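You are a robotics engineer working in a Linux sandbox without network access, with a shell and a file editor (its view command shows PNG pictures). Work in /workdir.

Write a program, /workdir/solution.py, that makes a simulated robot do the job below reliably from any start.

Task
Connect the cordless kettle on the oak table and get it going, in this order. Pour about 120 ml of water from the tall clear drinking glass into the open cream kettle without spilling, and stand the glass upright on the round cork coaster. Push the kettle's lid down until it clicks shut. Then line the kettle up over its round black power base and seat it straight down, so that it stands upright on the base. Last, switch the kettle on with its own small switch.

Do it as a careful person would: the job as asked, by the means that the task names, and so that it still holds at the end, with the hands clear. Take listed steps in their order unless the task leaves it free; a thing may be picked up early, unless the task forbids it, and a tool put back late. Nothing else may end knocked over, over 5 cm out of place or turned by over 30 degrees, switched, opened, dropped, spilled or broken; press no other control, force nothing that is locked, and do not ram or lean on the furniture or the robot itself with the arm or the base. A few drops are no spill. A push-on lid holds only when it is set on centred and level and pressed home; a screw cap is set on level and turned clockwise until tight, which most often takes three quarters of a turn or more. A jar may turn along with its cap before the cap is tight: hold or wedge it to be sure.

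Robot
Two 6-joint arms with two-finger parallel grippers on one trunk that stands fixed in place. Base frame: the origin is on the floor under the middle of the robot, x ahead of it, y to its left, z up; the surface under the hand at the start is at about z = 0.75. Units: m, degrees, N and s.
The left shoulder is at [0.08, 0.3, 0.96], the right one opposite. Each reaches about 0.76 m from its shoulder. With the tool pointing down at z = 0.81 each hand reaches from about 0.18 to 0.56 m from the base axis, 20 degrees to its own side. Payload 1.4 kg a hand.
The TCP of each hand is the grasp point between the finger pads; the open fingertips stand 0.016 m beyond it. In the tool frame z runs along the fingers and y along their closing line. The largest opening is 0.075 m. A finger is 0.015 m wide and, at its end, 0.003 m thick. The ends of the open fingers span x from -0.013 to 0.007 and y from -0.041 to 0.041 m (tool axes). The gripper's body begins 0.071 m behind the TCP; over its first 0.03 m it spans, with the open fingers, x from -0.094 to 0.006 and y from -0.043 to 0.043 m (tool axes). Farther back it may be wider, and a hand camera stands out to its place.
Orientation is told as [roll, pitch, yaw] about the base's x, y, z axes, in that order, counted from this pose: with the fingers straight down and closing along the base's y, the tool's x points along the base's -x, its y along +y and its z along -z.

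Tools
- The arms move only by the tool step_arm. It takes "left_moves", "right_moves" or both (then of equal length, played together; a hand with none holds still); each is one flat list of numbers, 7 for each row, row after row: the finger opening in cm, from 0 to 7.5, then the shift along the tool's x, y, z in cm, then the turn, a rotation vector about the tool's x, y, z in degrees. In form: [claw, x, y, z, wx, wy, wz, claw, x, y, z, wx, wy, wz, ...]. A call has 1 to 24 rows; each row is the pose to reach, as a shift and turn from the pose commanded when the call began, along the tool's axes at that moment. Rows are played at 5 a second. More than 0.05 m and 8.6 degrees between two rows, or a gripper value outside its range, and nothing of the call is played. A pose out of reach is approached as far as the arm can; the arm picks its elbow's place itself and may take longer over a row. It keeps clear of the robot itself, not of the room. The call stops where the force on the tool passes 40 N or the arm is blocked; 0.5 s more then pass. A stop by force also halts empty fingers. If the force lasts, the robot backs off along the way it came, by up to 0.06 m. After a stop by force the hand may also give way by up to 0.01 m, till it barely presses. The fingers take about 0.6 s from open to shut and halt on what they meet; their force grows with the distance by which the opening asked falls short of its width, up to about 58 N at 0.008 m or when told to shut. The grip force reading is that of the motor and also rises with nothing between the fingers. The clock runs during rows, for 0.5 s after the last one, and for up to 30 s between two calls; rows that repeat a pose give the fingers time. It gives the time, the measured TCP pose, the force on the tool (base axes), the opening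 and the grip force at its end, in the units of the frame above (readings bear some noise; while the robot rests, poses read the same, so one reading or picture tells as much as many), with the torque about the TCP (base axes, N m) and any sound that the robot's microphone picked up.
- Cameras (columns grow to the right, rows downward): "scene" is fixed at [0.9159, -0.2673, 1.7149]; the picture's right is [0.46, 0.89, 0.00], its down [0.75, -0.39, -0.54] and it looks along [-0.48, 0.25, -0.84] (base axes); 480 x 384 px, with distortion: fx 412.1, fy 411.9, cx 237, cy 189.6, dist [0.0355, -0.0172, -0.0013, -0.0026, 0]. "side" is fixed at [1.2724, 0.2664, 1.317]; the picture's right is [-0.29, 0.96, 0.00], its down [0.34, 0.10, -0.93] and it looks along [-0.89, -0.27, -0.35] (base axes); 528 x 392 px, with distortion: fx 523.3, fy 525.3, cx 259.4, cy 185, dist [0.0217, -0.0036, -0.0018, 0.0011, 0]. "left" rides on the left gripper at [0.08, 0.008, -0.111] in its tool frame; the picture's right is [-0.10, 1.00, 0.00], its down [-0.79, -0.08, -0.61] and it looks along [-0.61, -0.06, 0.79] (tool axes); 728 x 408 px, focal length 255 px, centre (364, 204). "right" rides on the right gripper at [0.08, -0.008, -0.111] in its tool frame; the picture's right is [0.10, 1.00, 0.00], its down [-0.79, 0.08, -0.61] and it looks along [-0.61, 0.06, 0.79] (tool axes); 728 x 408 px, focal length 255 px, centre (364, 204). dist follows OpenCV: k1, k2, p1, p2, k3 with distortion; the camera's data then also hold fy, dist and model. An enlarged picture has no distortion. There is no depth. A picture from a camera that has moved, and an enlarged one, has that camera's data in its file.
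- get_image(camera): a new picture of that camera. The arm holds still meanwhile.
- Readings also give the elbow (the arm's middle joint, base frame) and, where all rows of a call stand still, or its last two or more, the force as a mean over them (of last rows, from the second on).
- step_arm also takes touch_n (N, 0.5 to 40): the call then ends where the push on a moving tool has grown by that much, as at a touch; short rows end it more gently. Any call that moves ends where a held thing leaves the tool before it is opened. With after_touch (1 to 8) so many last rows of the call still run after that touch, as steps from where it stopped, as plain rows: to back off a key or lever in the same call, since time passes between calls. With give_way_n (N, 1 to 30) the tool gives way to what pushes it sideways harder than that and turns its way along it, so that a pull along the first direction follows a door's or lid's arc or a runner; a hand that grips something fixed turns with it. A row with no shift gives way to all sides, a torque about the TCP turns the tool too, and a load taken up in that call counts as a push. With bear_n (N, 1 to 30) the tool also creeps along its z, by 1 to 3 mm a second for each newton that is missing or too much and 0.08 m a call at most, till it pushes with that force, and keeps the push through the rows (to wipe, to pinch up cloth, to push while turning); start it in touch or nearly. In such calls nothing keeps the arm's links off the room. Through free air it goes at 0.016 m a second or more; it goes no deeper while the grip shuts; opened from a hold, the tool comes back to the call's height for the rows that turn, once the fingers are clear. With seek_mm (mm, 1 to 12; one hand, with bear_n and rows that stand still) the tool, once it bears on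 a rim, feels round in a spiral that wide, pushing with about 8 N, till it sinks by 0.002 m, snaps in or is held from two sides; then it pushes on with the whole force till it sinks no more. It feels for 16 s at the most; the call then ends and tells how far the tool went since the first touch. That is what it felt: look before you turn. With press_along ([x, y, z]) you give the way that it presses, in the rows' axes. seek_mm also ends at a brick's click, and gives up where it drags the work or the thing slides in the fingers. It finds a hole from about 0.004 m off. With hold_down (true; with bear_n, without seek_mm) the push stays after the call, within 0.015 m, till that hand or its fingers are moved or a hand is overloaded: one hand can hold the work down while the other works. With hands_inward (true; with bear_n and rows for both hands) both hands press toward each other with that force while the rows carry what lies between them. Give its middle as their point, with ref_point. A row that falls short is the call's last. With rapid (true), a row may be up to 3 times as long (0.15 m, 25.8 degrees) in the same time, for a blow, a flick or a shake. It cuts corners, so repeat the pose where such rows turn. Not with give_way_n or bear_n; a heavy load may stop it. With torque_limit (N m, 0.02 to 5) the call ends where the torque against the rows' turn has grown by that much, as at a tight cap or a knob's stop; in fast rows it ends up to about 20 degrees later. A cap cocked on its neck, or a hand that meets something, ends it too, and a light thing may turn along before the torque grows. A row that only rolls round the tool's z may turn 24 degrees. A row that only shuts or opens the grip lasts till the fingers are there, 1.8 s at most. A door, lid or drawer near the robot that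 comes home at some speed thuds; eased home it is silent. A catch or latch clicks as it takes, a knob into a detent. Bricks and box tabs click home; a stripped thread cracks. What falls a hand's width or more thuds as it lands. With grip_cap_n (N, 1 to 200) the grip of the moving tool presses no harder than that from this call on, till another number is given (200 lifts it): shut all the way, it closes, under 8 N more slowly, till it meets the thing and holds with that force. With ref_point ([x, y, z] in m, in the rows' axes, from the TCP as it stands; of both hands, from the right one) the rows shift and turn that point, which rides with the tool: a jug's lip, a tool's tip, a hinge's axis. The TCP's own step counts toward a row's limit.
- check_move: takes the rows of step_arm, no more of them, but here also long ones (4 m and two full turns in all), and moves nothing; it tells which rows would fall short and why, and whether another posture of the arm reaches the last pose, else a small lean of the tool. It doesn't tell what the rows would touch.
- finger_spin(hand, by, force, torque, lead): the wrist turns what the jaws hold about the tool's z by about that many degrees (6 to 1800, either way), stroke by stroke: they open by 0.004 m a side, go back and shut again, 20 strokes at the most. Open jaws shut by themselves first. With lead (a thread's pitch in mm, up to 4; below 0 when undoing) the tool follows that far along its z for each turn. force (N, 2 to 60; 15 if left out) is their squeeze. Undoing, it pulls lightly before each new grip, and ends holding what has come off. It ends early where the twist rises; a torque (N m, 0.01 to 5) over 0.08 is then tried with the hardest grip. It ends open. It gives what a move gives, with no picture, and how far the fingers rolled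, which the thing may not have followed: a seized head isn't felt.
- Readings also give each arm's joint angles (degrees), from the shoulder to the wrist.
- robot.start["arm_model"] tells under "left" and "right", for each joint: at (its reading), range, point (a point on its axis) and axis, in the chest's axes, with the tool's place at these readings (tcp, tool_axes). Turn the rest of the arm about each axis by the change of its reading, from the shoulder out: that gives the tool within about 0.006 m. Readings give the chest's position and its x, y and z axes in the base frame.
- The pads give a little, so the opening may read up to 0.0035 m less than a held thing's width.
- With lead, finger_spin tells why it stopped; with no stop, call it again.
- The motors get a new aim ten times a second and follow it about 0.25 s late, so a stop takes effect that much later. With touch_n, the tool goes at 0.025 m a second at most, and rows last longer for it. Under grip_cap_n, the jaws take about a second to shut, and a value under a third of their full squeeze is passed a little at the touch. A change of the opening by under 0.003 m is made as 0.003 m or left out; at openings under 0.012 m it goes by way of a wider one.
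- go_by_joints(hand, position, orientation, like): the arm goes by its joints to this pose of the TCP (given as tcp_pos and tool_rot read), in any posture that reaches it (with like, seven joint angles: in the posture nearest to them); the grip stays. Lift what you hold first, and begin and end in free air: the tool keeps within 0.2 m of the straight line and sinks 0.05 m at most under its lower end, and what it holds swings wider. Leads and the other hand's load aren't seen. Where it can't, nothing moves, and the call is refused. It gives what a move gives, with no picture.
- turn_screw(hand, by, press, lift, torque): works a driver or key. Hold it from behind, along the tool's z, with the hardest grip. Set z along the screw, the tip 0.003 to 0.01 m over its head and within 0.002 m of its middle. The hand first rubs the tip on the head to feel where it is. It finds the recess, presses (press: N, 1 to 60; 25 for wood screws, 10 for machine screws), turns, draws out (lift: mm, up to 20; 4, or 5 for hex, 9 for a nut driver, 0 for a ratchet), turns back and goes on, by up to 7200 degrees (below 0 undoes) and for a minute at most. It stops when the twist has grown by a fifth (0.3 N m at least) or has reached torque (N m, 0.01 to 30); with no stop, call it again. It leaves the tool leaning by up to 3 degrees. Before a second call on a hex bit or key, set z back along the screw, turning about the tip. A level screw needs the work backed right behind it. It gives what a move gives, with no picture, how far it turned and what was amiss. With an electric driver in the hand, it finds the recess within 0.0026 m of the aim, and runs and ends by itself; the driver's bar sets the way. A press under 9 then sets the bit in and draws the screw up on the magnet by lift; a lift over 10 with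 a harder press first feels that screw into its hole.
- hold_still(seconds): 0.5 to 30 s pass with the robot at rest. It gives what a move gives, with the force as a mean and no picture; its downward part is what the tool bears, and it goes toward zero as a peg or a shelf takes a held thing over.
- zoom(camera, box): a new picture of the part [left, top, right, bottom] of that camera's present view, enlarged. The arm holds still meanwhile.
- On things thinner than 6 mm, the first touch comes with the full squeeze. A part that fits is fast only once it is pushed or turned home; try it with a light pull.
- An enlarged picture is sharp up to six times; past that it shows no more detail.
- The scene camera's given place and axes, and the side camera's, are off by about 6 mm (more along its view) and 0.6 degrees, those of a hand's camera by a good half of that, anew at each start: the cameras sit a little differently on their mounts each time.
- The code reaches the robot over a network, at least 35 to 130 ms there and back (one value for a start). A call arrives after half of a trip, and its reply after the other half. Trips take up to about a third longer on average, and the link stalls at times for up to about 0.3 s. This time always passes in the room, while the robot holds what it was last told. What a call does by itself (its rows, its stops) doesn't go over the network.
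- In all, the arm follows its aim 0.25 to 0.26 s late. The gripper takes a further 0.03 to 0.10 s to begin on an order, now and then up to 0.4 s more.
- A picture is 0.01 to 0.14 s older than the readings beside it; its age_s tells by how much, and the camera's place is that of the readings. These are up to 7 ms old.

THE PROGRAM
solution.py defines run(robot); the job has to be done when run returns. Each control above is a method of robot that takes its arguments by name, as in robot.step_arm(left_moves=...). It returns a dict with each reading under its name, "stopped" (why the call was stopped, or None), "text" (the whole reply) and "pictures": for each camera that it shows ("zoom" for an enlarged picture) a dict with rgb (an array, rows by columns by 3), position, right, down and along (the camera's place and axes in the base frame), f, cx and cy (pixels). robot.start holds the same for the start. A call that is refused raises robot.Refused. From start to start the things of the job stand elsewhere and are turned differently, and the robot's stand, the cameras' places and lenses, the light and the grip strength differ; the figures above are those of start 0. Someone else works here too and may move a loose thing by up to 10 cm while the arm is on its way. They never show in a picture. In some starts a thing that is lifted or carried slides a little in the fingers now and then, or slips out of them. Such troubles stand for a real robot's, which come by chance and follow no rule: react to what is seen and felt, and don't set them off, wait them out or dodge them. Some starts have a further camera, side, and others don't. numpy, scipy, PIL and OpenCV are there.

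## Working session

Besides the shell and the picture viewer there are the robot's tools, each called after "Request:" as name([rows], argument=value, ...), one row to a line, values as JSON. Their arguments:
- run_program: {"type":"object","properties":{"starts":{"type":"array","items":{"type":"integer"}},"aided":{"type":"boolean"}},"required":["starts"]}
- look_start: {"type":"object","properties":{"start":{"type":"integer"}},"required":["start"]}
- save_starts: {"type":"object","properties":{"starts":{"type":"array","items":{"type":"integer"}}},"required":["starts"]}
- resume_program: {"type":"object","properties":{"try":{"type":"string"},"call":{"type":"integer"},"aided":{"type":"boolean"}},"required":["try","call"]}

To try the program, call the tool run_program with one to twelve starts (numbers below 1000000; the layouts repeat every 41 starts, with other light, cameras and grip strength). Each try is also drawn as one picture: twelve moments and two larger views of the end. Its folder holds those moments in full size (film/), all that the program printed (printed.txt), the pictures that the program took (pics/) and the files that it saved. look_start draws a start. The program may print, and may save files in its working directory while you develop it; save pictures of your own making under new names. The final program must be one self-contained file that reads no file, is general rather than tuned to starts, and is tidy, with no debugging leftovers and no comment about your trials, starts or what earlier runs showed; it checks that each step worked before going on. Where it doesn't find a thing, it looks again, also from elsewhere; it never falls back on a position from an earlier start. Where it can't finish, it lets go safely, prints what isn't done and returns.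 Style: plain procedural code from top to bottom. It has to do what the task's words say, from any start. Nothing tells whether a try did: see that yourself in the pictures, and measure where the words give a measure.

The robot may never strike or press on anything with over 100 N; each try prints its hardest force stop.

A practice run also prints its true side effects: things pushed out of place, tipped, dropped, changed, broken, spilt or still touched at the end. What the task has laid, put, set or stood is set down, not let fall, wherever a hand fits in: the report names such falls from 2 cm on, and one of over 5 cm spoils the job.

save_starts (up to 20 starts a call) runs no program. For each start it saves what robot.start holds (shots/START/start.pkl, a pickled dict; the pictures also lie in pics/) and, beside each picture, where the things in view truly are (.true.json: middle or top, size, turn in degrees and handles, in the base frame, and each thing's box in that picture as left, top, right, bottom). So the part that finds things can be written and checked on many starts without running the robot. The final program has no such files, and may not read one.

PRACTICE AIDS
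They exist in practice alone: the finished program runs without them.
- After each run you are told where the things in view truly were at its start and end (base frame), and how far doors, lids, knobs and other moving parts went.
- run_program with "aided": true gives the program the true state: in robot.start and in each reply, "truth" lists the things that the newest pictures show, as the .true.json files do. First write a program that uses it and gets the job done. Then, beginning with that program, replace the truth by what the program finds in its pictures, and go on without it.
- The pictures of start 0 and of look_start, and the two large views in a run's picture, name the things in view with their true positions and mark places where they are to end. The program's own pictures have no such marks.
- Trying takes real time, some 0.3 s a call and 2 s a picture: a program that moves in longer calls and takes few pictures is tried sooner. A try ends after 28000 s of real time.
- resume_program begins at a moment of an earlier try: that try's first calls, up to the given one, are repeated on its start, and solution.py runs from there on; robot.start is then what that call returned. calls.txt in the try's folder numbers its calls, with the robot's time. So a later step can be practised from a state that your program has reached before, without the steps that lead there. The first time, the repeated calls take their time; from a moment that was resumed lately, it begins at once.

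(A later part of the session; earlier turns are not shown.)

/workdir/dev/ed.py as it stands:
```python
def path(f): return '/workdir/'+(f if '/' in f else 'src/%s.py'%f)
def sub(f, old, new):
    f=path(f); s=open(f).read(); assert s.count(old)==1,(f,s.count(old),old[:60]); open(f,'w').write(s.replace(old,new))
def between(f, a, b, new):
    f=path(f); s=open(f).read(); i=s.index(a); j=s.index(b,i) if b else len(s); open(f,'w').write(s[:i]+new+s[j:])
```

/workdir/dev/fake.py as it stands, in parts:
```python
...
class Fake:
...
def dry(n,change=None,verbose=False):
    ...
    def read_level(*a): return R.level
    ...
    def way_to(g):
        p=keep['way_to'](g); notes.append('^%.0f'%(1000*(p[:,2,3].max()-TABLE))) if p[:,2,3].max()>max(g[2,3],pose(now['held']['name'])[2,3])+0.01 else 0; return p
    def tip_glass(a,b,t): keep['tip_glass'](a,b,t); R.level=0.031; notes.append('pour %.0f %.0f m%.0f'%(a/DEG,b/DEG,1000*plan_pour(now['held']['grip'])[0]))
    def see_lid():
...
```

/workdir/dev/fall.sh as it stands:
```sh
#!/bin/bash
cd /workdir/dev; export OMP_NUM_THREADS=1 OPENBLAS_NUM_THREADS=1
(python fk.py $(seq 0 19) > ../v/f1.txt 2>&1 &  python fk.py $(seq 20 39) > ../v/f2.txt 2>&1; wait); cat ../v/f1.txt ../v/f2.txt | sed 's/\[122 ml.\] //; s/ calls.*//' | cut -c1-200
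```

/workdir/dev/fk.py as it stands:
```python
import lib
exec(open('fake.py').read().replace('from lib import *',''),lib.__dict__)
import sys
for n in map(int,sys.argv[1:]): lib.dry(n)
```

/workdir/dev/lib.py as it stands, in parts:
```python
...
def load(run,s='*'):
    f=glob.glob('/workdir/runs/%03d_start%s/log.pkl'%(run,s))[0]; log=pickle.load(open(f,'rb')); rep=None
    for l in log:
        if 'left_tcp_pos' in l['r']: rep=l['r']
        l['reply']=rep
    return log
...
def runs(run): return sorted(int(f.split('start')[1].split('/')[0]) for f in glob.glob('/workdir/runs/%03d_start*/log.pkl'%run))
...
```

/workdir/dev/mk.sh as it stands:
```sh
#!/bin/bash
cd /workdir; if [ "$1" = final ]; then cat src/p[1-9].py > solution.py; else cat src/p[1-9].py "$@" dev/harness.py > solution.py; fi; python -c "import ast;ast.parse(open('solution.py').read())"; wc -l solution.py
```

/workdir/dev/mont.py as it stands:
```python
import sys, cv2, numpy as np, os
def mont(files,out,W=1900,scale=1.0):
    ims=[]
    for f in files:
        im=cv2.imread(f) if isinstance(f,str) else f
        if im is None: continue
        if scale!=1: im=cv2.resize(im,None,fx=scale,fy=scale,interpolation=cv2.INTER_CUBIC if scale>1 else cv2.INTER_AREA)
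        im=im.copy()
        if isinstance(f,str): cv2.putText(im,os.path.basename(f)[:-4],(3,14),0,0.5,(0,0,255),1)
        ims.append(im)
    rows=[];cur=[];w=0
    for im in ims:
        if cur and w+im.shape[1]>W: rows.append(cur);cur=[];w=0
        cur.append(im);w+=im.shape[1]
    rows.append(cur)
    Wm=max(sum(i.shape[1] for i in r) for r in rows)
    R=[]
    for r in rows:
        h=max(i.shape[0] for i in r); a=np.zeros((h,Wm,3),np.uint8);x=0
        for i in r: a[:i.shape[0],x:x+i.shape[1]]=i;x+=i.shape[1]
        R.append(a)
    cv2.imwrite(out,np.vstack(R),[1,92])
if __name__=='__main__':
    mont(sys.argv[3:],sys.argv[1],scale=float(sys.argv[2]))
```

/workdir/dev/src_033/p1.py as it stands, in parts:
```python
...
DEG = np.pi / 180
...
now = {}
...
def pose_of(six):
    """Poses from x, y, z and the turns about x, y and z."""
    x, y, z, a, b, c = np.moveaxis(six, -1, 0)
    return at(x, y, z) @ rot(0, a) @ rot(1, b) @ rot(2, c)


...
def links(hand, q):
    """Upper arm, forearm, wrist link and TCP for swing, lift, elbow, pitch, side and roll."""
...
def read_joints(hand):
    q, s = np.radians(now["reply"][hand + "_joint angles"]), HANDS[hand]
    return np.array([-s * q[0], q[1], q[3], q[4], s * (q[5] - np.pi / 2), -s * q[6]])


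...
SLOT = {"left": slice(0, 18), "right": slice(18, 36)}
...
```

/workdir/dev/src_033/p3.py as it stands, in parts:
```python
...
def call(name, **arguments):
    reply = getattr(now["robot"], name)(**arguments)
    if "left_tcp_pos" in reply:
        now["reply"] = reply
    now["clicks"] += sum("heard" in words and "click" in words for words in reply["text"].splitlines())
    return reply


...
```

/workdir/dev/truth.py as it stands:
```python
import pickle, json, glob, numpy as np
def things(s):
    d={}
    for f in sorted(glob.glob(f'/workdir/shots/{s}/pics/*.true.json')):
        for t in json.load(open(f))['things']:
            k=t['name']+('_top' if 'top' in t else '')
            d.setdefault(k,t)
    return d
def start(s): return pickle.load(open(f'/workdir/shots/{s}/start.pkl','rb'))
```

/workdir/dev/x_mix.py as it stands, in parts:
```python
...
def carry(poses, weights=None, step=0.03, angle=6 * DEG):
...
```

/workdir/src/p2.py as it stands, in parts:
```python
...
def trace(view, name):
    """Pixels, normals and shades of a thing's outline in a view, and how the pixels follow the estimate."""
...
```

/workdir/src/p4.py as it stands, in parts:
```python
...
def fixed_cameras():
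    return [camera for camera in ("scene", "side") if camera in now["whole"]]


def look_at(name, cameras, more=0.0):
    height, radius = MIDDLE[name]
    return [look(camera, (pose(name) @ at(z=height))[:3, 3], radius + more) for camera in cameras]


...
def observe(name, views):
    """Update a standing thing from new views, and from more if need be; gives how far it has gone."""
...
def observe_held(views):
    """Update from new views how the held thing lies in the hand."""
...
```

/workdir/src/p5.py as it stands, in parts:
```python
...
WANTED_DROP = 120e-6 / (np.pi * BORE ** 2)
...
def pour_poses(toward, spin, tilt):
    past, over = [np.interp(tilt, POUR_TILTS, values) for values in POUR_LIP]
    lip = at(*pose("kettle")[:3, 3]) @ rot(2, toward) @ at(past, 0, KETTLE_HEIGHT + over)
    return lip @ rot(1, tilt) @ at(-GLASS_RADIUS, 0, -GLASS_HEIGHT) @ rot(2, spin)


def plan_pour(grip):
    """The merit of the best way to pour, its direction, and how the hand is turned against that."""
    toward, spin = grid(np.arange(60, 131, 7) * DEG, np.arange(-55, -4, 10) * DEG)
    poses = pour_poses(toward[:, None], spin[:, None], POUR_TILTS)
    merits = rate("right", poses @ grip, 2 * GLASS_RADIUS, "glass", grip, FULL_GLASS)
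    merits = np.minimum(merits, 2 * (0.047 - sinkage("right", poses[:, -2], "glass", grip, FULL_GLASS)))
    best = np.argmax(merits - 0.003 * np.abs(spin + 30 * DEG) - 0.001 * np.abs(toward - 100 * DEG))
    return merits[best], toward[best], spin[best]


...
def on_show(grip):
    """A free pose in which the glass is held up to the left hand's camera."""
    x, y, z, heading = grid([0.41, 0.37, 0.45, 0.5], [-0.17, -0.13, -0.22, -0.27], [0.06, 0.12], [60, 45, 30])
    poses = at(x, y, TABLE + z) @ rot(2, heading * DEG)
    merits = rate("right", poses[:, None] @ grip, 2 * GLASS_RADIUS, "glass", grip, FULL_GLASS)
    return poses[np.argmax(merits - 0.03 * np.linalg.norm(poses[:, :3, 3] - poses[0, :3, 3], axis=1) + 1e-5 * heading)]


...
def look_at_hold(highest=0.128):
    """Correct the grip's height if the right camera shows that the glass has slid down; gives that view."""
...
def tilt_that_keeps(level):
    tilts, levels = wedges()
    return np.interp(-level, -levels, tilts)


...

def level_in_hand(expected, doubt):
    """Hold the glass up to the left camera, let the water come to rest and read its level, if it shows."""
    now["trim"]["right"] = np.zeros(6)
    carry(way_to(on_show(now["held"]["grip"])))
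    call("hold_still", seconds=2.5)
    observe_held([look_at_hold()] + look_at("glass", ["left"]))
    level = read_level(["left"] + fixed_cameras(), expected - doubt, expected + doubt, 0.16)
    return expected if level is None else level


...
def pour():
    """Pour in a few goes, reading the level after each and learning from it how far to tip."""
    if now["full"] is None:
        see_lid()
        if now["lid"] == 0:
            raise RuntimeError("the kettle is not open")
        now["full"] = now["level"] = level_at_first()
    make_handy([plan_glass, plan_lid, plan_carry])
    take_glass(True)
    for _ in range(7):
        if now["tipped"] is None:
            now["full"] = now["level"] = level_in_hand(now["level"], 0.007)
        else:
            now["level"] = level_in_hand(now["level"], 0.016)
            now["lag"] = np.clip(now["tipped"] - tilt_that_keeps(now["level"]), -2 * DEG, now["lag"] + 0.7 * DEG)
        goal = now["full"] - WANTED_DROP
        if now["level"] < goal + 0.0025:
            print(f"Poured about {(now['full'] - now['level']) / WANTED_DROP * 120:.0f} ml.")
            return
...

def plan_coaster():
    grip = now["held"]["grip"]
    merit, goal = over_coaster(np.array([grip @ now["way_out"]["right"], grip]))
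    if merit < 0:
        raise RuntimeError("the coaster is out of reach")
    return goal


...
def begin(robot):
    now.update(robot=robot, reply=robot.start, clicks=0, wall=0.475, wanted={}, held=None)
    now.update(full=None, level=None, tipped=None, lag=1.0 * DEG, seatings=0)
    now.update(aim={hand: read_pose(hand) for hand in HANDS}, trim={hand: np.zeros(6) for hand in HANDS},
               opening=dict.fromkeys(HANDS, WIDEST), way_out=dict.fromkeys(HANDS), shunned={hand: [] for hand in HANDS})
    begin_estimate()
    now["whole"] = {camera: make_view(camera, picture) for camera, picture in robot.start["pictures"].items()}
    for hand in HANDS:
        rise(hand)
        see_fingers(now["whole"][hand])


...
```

```bash
cd /workdir/dev; cat > t_tip2.py <<'E'
from lib import *
import re
rows=[]
for run in (27,29,31,32,42,43,44):
  for s in runs(run):
    tr=open('/workdir/runs/%03d_start%d/trace.txt'%(run,s)).read().split('\n')
    ev=[]; down=None
    for l in tr:
        m=re.search(r'observe_held.*grip \[.*?(\d+)\.\] down ([\d.]+) roll ([-\d.]+)',l)
        if m: down=float(m.group(2)); hz=float(m.group(1))
        m=re.search(r'#(\d+) .*level_in_hand ([\d.]+)',l)
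        if m: ev.append(('L',int(m.group(1)),float(m.group(2)),down,hz))
        m=re.search(r'#(\d+) .*tip_glass \[\s*([-\d.]+)\s+([-\d.]+)\s+([-\d.]+)\s*\] tipped ([\d.]+)',l)
        if m: ev.append(('T',int(m.group(1)),*map(float,m.groups()[1:])))
    log=load(run,s); k=0; v=None
    for a,b,c in zip(ev,ev[1:],ev[2:]):
        if a[0]+b[0]+c[0]!='LTL': continue
        l=log[b[1]]; now['reply']=log[b[1]-1]['reply']; G=pose_of(l['state']['x'][SLOT['glass']]); T=links('right',read_joints('right'))[3]
        if v is None: v=T[:3,:3].T@G[:3,2]
        k+=1; rows.append((run,s,k,b[2],b[3],b[5],np.arccos((T[:3,:3]@v)[2])/DEG,a[2],c[2],a[3],c[3],a[4],c[4]))
R=np.array(rows); np.save('tips2.npy',R)
E
python t_tip2.py; cat > t_tip3.py <<'E'
from lib import *
R=np.load('tips2.npy'); keep=np.array([tilt_that_keeps(l/1000)/DEG for l in R[:,8]]); ran=R[:,7]-R[:,8]>1.5
turn=R[:,10]-R[:,9]; print('grip turn',np.histogram(turn,np.arange(-2,6,0.5))[0])
print('check',np.abs(R[R[:,2]==1,5]-R[R[:,2]==1,6]).max())
out={True:[],False:[]}; none=[]
for i in range(1,len(R)):
    if R[i,2]==1: continue
    j=i-1
    while not ran[j]: j-=1
    f=i-int(R[i,2])+1
    if np.abs(turn[f:i+1]).max()>1.5: continue
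    same=bool((R[i,3:5]==R[j,3:5]).all())
    if ran[i]: out[same].append((R[i,5]-R[j,5]-keep[i]+keep[j],R[i,6]-R[j,6]-keep[i]+keep[j],R[j,2]))
    else: none.append((same,R[i,5]-R[j,5],R[i,6]-R[j,6]))
for k,v in out.items(): v=np.array(v); print('same' if k else 'other',len(v),v.mean(0),v.std(0)); print(np.sort(v[:,0]).round(1)); print(np.sort(v[:,1]).round(1))
print(np.array(none).round(1).T)
sel=(R[:,2]==1)&(abs(turn)<1.5); print('first',(R[sel,5]-keep[sel]).mean(),(R[sel,5]-keep[sel]).std(),np.sort(R[sel,5]-keep[sel]).round(1))
E
python t_tip3.py
```

```text
grip turn [ 0  1  6 43 87 16  6  4  2  3  2  4  5  2  1]
check 0.04777050510587344
same 46 [0.091 0.214 1.087] [0.353 0.386 0.282]
[-1.  -0.7 -0.7 -0.4 -0.4 -0.2 -0.2 -0.2 -0.1 -0.1 -0.1 -0.1 -0.1 -0.1 -0.   0.   0.   0.   0.   0.1  0.1  0.1  0.1  0.1  0.1  0.1  0.2  0.2  0.2  0.2  0.3  0.3  0.3  0.3  0.3  0.3  0.4  0.4  0.4
  0.5  0.5  0.5  0.5  0.7  0.7  0.8]
[-0.9 -0.5 -0.5 -0.5 -0.3 -0.2 -0.1 -0.1 -0.1 -0.1 -0.1 -0.1  0.1  0.1  0.1  0.1  0.1  0.1  0.2  0.2  0.2  0.2  0.2  0.2  0.3  0.3  0.3  0.3  0.3  0.3  0.4  0.4  0.4  0.4  0.4  0.4  0.5  0.5  0.6
  0.6  0.7  0.7  0.7  0.7  1.   1. ]
other 17 [-0.031 -0.033  1.118] [0.488 0.596 0.322]
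[-1.7 -0.6 -0.2 -0.2 -0.2 -0.1 -0.1 -0.   0.   0.1  0.1  0.2  0.3  0.3  0.4  0.4  0.5]
[-1.2 -0.9 -0.8 -0.6 -0.6 -0.3 -0.1 -0.1  0.   0.1  0.3  0.3  0.5  0.6  0.7  0.7  0.8]
[[ 1.   1.   1.   1.   1.   0.   1.   1.   0.   1.   1.   0.   1.   0. ]
 [ 0.4  0.4  1.   0.6  0.5  0.4  1.1  0.7  1.   0.8  0.7  1.3  0.6  0.6]
 [-0.3  0.3  0.7  0.8  0.2  0.2  0.8  0.3  1.6  0.9  0.4  1.3  0.5  0.9]]
first 0.25227885516120785 0.5240628972033612 [-1.3 -1.1 -0.7 -0.7 -0.6 -0.5 -0.4 -0.3 -0.2 -0.2 -0.2 -0.2 -0.2 -0.1 -0.1 -0.1 -0.1 -0.1 -0.  -0.  -0.  -0.   0.   0.   0.   0.1  0.1  0.1  0.1  0.1  0.2  0.2  0.2  0.2  0.3  0.3  0.3  0.3  0.3
  0.3  0.3  0.4  0.4  0.4  0.5  0.5  0.5  0.5  0.5  0.5  0.5  0.6  0.6  0.6  0.7  0.7  0.7  0.7  0.8  0.8  0.8  0.8  0.8  0.9  1.   1.   1.1  1.1  1.4  1.5]
```

```bash
cd /workdir/dev; cat > t_sim.py <<'E'
import numpy as np
r=np.random.default_rng(1)
def trial(rule):
    bias=r.normal(0.25,0.46); p=0.4 if r.random()<0.33 else 0.0
    L=48.4; seen=L+r.normal(0,0.5); off=seen-L; seen=L; lag=rule['lag0']; n=0   # mm above the goal
    while n<7:
        aim=rule['aim'](seen,n); tilt=-aim/4.6+lag; slip=r.random()<p; n+=1
        true=tilt-bias-0.1*(n>1)+0.22*r.standard_t(5)-slip*r.uniform(0.5,4)*(r.random()<0.8)
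        L=min(L,-true*4.6-off); seen=L+off+0.55*r.standard_t(4)
        inn=tilt+seen/4.6-lag; det=slip and r.random()<0.9
        lag+=rule['gain']*np.clip(inn,-3,rule['slip'] if det else rule['up'])
        if seen<rule['stop']: break
    return -L*2.48,n
old=dict(lag0=1,aim=lambda s,n:1 if n else 10,gain=1,slip=.7,up=.7,stop=2.5)
def show(name,rule):
    a=np.array([trial(rule) for _ in range(20000)]); e=abs(a[:,0]); print(name,'mean %.1f sd %.1f >10 %.3f >12 %.3f >15 %.4f goes %.2f >=5 %.3f'%(a[:,0].mean(),a[:,0].std(),(e>10).mean(),(e>12).mean(),(e>15).mean(),a[:,1].mean(),(a[:,1]>=5).mean()))
show('old',old)
for g,up,stop,fr,c in ((1,.7,2.5,.13,0),(.6,1,2.5,.13,0),(.6,1,2.2,.13,0),(.6,1,2,.12,.5),(.7,.8,2,.12,.5),(.6,1,2.5,.1,0),(.6,1,2,.1,.5),(.6,1,1.5,.12,.5)):
    show(str((g,up,stop,fr,c)),dict(lag0=.35,aim=lambda s,n:fr*s+c,gain=g,slip=0,up=up,stop=stop))
E
python t_sim.py
```

```text
old mean 0.7 sd 6.3 >10 0.090 >12 0.067 >15 0.0421 goes 2.31 >=5 0.007
(1, 0.7, 2.5, 0.13, 0) mean -0.8 sd 4.4 >10 0.021 >12 0.010 >15 0.0033 goes 2.33 >=5 0.025
(0.6, 1, 2.5, 0.13, 0) mean -1.1 sd 4.1 >10 0.016 >12 0.007 >15 0.0017 goes 2.34 >=5 0.029
(0.6, 1, 2.2, 0.13, 0) mean -0.7 sd 4.0 >10 0.015 >12 0.007 >15 0.0019 goes 2.43 >=5 0.033
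(0.6, 1, 2, 0.12, 0.5) mean -1.0 sd 3.7 >10 0.012 >12 0.005 >15 0.0016 goes 2.62 >=5 0.052
(0.7, 0.8, 2, 0.12, 0.5) mean -0.9 sd 3.7 >10 0.012 >12 0.005 >15 0.0018 goes 2.63 >=5 0.054
(0.6, 1, 2.5, 0.1, 0) mean -1.2 sd 4.1 >10 0.017 >12 0.007 >15 0.0022 goes 2.12 >=5 0.022
(0.6, 1, 2, 0.1, 0.5) mean -0.9 sd 3.8 >10 0.013 >12 0.006 >15 0.0024 goes 2.49 >=5 0.048
(0.6, 1, 1.5, 0.12, 0.5) mean -0.3 sd 3.6 >10 0.011 >12 0.005 >15 0.0019 goes 2.87 >=5 0.087
```

```bash
cd /workdir/dev; cat > e25.py <<'E'
from ed import *
sub('p5','''    best = np.argmax(merits - 0.003 * np.abs(spin + 30 * DEG) - 0.001 * np.abs(toward - 100 * DEG))
''','''    as_before = (toward == now["poured_by"][0]) & (spin == now["poured_by"][1])
    best = np.argmax(merits + 0.003 * (as_before - np.abs(spin + 30 * DEG)) - 0.001 * np.abs(toward - 100 * DEG))
''')
between('p5','def level_in_hand(','def tip_glass(','''def show_glass():
    """Hold the glass up to the left camera and let the water settle; gives how far it has turned between the pads."""
    axis, now["trim"]["right"] = now["held"]["grip"][2, :3], np.zeros(6)
    carry(way_to(on_show(now["held"]["grip"])))
    call("hold_still", seconds=2.5)
    observe_held([look_at_hold()] + look_at("glass", ["left"]))
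    return np.linalg.norm(now["held"]["grip"][2, :3] - axis)


def level_in_hand(expected, doubt):
    level = read_level(["left"] + fixed_cameras(), expected - doubt, expected + doubt, 0.16)
    return expected if level is None else level


def bring_to_kettle():
    """Hold the glass beside the kettle, ready to pour; gives the direction and the turn of the hand for that."""
    for _ in range(4):
        merit, toward, spin = plan_pour(now["held"]["grip"])
        if merit < 0:
            raise RuntimeError("there is no room to pour")
        carry(way_to(pour_poses(toward, spin, 0.0)))
        look_at_hold()
        if observe("kettle", look_at("kettle", ["left"])) < 0.015:
            return toward, spin
    raise RuntimeError("the kettle does not stay in its place")


''')
between('p5','''    for _ in range(7):
        if now["tipped"] is None:''','def plan_coaster','''    show_glass()
    if now["tipped"] is None:
        now["full"] = now["level"] = level_in_hand(now["level"], 0.007)
    else:
        now["level"] = level_in_hand(now["level"] + 0.008, 0.024)
    goal = now["full"] - WANTED_DROP
    for _ in range(8):
        if now["level"] < goal + 0.0022:
            print(f"Poured about {(now['full'] - now['level']) / WANTED_DROP * 120:.0f} ml.")
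            return
        now["poured_by"] = bring_to_kettle()
        tip_glass(*now["poured_by"], tilt_that_keeps(goal + 0.11 * (now["level"] - goal)) + now["lag"])
        # A glass that has turned between the pads was tipped less than was thought, which teaches little.
        turned = show_glass()
        now["level"] = level_in_hand(now["level"] + 0.13 * turned, 0.015 + 0.13 * turned)
        lacking = now["tipped"] - now["lag"] - tilt_that_keeps(now["level"])
        now["lag"] += 0.6 * np.clip(lacking, -3 * DEG, (1 if turned < 1.5 * DEG else 0.2) * DEG)
    raise RuntimeError("the water is not down to its mark")


''')
sub('p5','tipped=None, lag=1.0 * DEG, seatings=0)','tipped=None, poured_by=(None, None), lag=0.35 * DEG, seatings=0)')
E
python e25.py; cd ..; dev/mk.sh; awk 'length>120' src/*.py; cat dev/x_mix.py; grep -n "def dry" -A40 dev/fake.py | head -60
```

```text
2048 solution.py


# dev only: hide the side camera, shift estimates as if things had been moved, drop the kettle once
DEV = {}
real_begin, real_carry = begin, carry
def begin(robot):
    real_begin(robot)
    rng = DEV['rng'] = np.random.default_rng(int(np.asarray(robot.start["pictures"]["scene"]["rgb"], float).sum()) + 1)
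    DEV['side'] = rng.random() < 0.35
    if not DEV['side']: now["whole"].pop("side", None)
    DEV['move'] = rng.choice(['take_glass', 'take_glass', 'make_handy', 'stand_glass', 'seat_kettle', 'shut_lid', 'seat_kettle2'])
    DEV['drop'] = rng.choice([0.15, 0.125, 0.10, 0.08, 0.06, 0, 0])
    print('dev', DEV['side'], DEV['move'], DEV['drop'])
def shifting(fn, key, name):
    def g(*a):
        if DEV['move'] == key:
            DEV['move'] = None
            for _ in range(100):
                ang, d = DEV['rng'].uniform(0, 6.28), DEV['rng'].uniform(0.04, 0.09)
                T = at(d * np.cos(ang), d * np.sin(ang)) @ pose(name); R = dict(kettle=0.1, base=0.09, glass=0.035, coaster=0.05, bowl=0.05)
                if all(apart(T, pose(o)) > R[o] + R[name] for o in now['known'] - {name}) and 0.3 < T[0, 3] < 0.66: break
            now["x"] = now["x"].copy(); now["x"][SLOT[name]][:2] = T[:2, 3]; print('dev shift', name, '%.0f mm %.0f deg' % (1000 * d, ang / DEG))
        return fn(*a)
    return g
take_glass = shifting(take_glass, 'take_glass', 'glass')
make_handy = shifting(make_handy, 'make_handy', 'kettle')
STEPS[1] = (STEPS[1][0], shifting(stand_glass, 'stand_glass', 'coaster'), STEPS[1][2])
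STEPS[2] = (STEPS[2][0], shifting(shut_lid, 'shut_lid', 'kettle'), STEPS[2][2])
STEPS[3] = (STEPS[3][0], shifting(shifting(seat_kettle, 'seat_kettle', 'base'), 'seat_kettle2', 'kettle'), STEPS[3][2])
def carry(poses, weights=None, step=0.03, angle=6 * DEG):
    if step == 0.045 and DEV['drop']:
        want, DEV['drop'] = DEV['drop'], 0
        poses = np.asarray(poses); fine = np.concatenate([line(a, b, 0.004) for a, b in zip(poses, poses[1:])])
        k = np.argmax(apart(fine, pose("base")) < want)
        real_carry(fine[:k + 1], weights, step, angle)
        set_opening("left", 0.045); call("hold_still", seconds=1.0); set_opening("left", 0.0)
        now["aim"]["left"], now["trim"]["left"] = read_pose("left"), np.zeros(6); take_up_aim("left")
        raise RuntimeError("dev drop")
    return real_carry(poses, weights, step, angle)
23:def dry(n,change=None,verbose=False):
24-    R=Fake(n); R.width=0; notes=[]; G=globals(); keep=dict(G)
25-    def survey(names,needed):
26-        for k in names:
27-            if k not in now['known']: stands_at(k,tpose(R.th,k)@(np.eye(4) if k=='kettle' else np.eye(4)),0.002,1)
28-        if change and not notes: change(); notes.append('')
29-    def grasp(h,name,o,w): R.width=w; keep['grasp'](h,name,o,w); notes.append('%s:%s%.0f'%(h[0],name[0] if w>0.01 else 'rim',yaw_of(pose(name))/DEG%360))
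30-    def let_go(): nm=now['held']['name']; R.width=0; keep['let_go'](); notes.append('>%.0f'%(yaw_of(pose(nm))/DEG%360))
31-    def read_level(*a): return R.level
32-    def back_off(h,*a): keep['back_off'](h,*a); notes.append('b'+h[0])
33-    def watch(h,*a):
34-        keep['watch'](h,*a); e=place(tool_pose(h),CAMERA_SPOT[None])[0]; notes.append('w%s(%.0f %.0f %.0f)'%(h[0],*(100*e))) if verbose else 0
35-    def lamp_is_lit(): R.lamp=R.__dict__.get('lamp',0)+1; return R.lamp>1
36-    def way_to(g):
37-        p=keep['way_to'](g); notes.append('^%.0f'%(1000*(p[:,2,3].max()-TABLE))) if p[:,2,3].max()>max(g[2,3],pose(now['held']['name'])[2,3])+0.01 else 0; return p
38-    def tip_glass(a,b,t): keep['tip_glass'](a,b,t); R.level=0.031; notes.append('pour %.0f %.0f m%.0f'%(a/DEG,b/DEG,1000*plan_pour(now['held']['grip'])[0]))
39-    def see_lid():
40-        R.seen=R.__dict__.get('seen',0)+1
41-        if R.seen>2: set_lid(0.0); now['clicks']+=1
42-    def press(h,T,d): move(h,T); return True
43-    G.update(way_to=way_to,look_at_hold=lambda *a:None,survey=survey,grasp=grasp,let_go=let_go,read_level=read_level,back_off=back_off,watch=watch,lamp_is_lit=lamp_is_lit,look_at=lambda *a:[None],tip_glass=tip_glass,see_lid=see_lid,press_until_click=press,look=lambda *a:None,observe=lambda *a:0,observe_held=lambda *a:None,take_in=lambda *a:0,print=lambda *a:notes.append('['+str(a[0]).replace('Trouble with ','').replace('All steps are done.','OK').replace('Poured about ','')+']'))
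44-    t0=time.time()
45-    try: run(R)
46-    except Exception: traceback.print_exc()
47-    G.pop('print'); G.update({k:v for k,v in keep.items() if callable(v)})
48-    out=[]; [out.append(a) for a in notes if not (a.startswith('[') and a in out)]
49-    print('%2d'%n,' '.join(out),'| %d calls %.0fs cpu %.0f'%(R.calls,R.t,time.time()-t0),flush=True)
```

```bash
cd /workdir; dev/fall.sh | grep -vc "\[OK\]"; grep -hv "\[OK\]" v/f1.txt v/f2.txt | head; grep -h "\[[a-z]" v/f1.txt v/f2.txt | cut -c1-200 | head
```

```text
0
```

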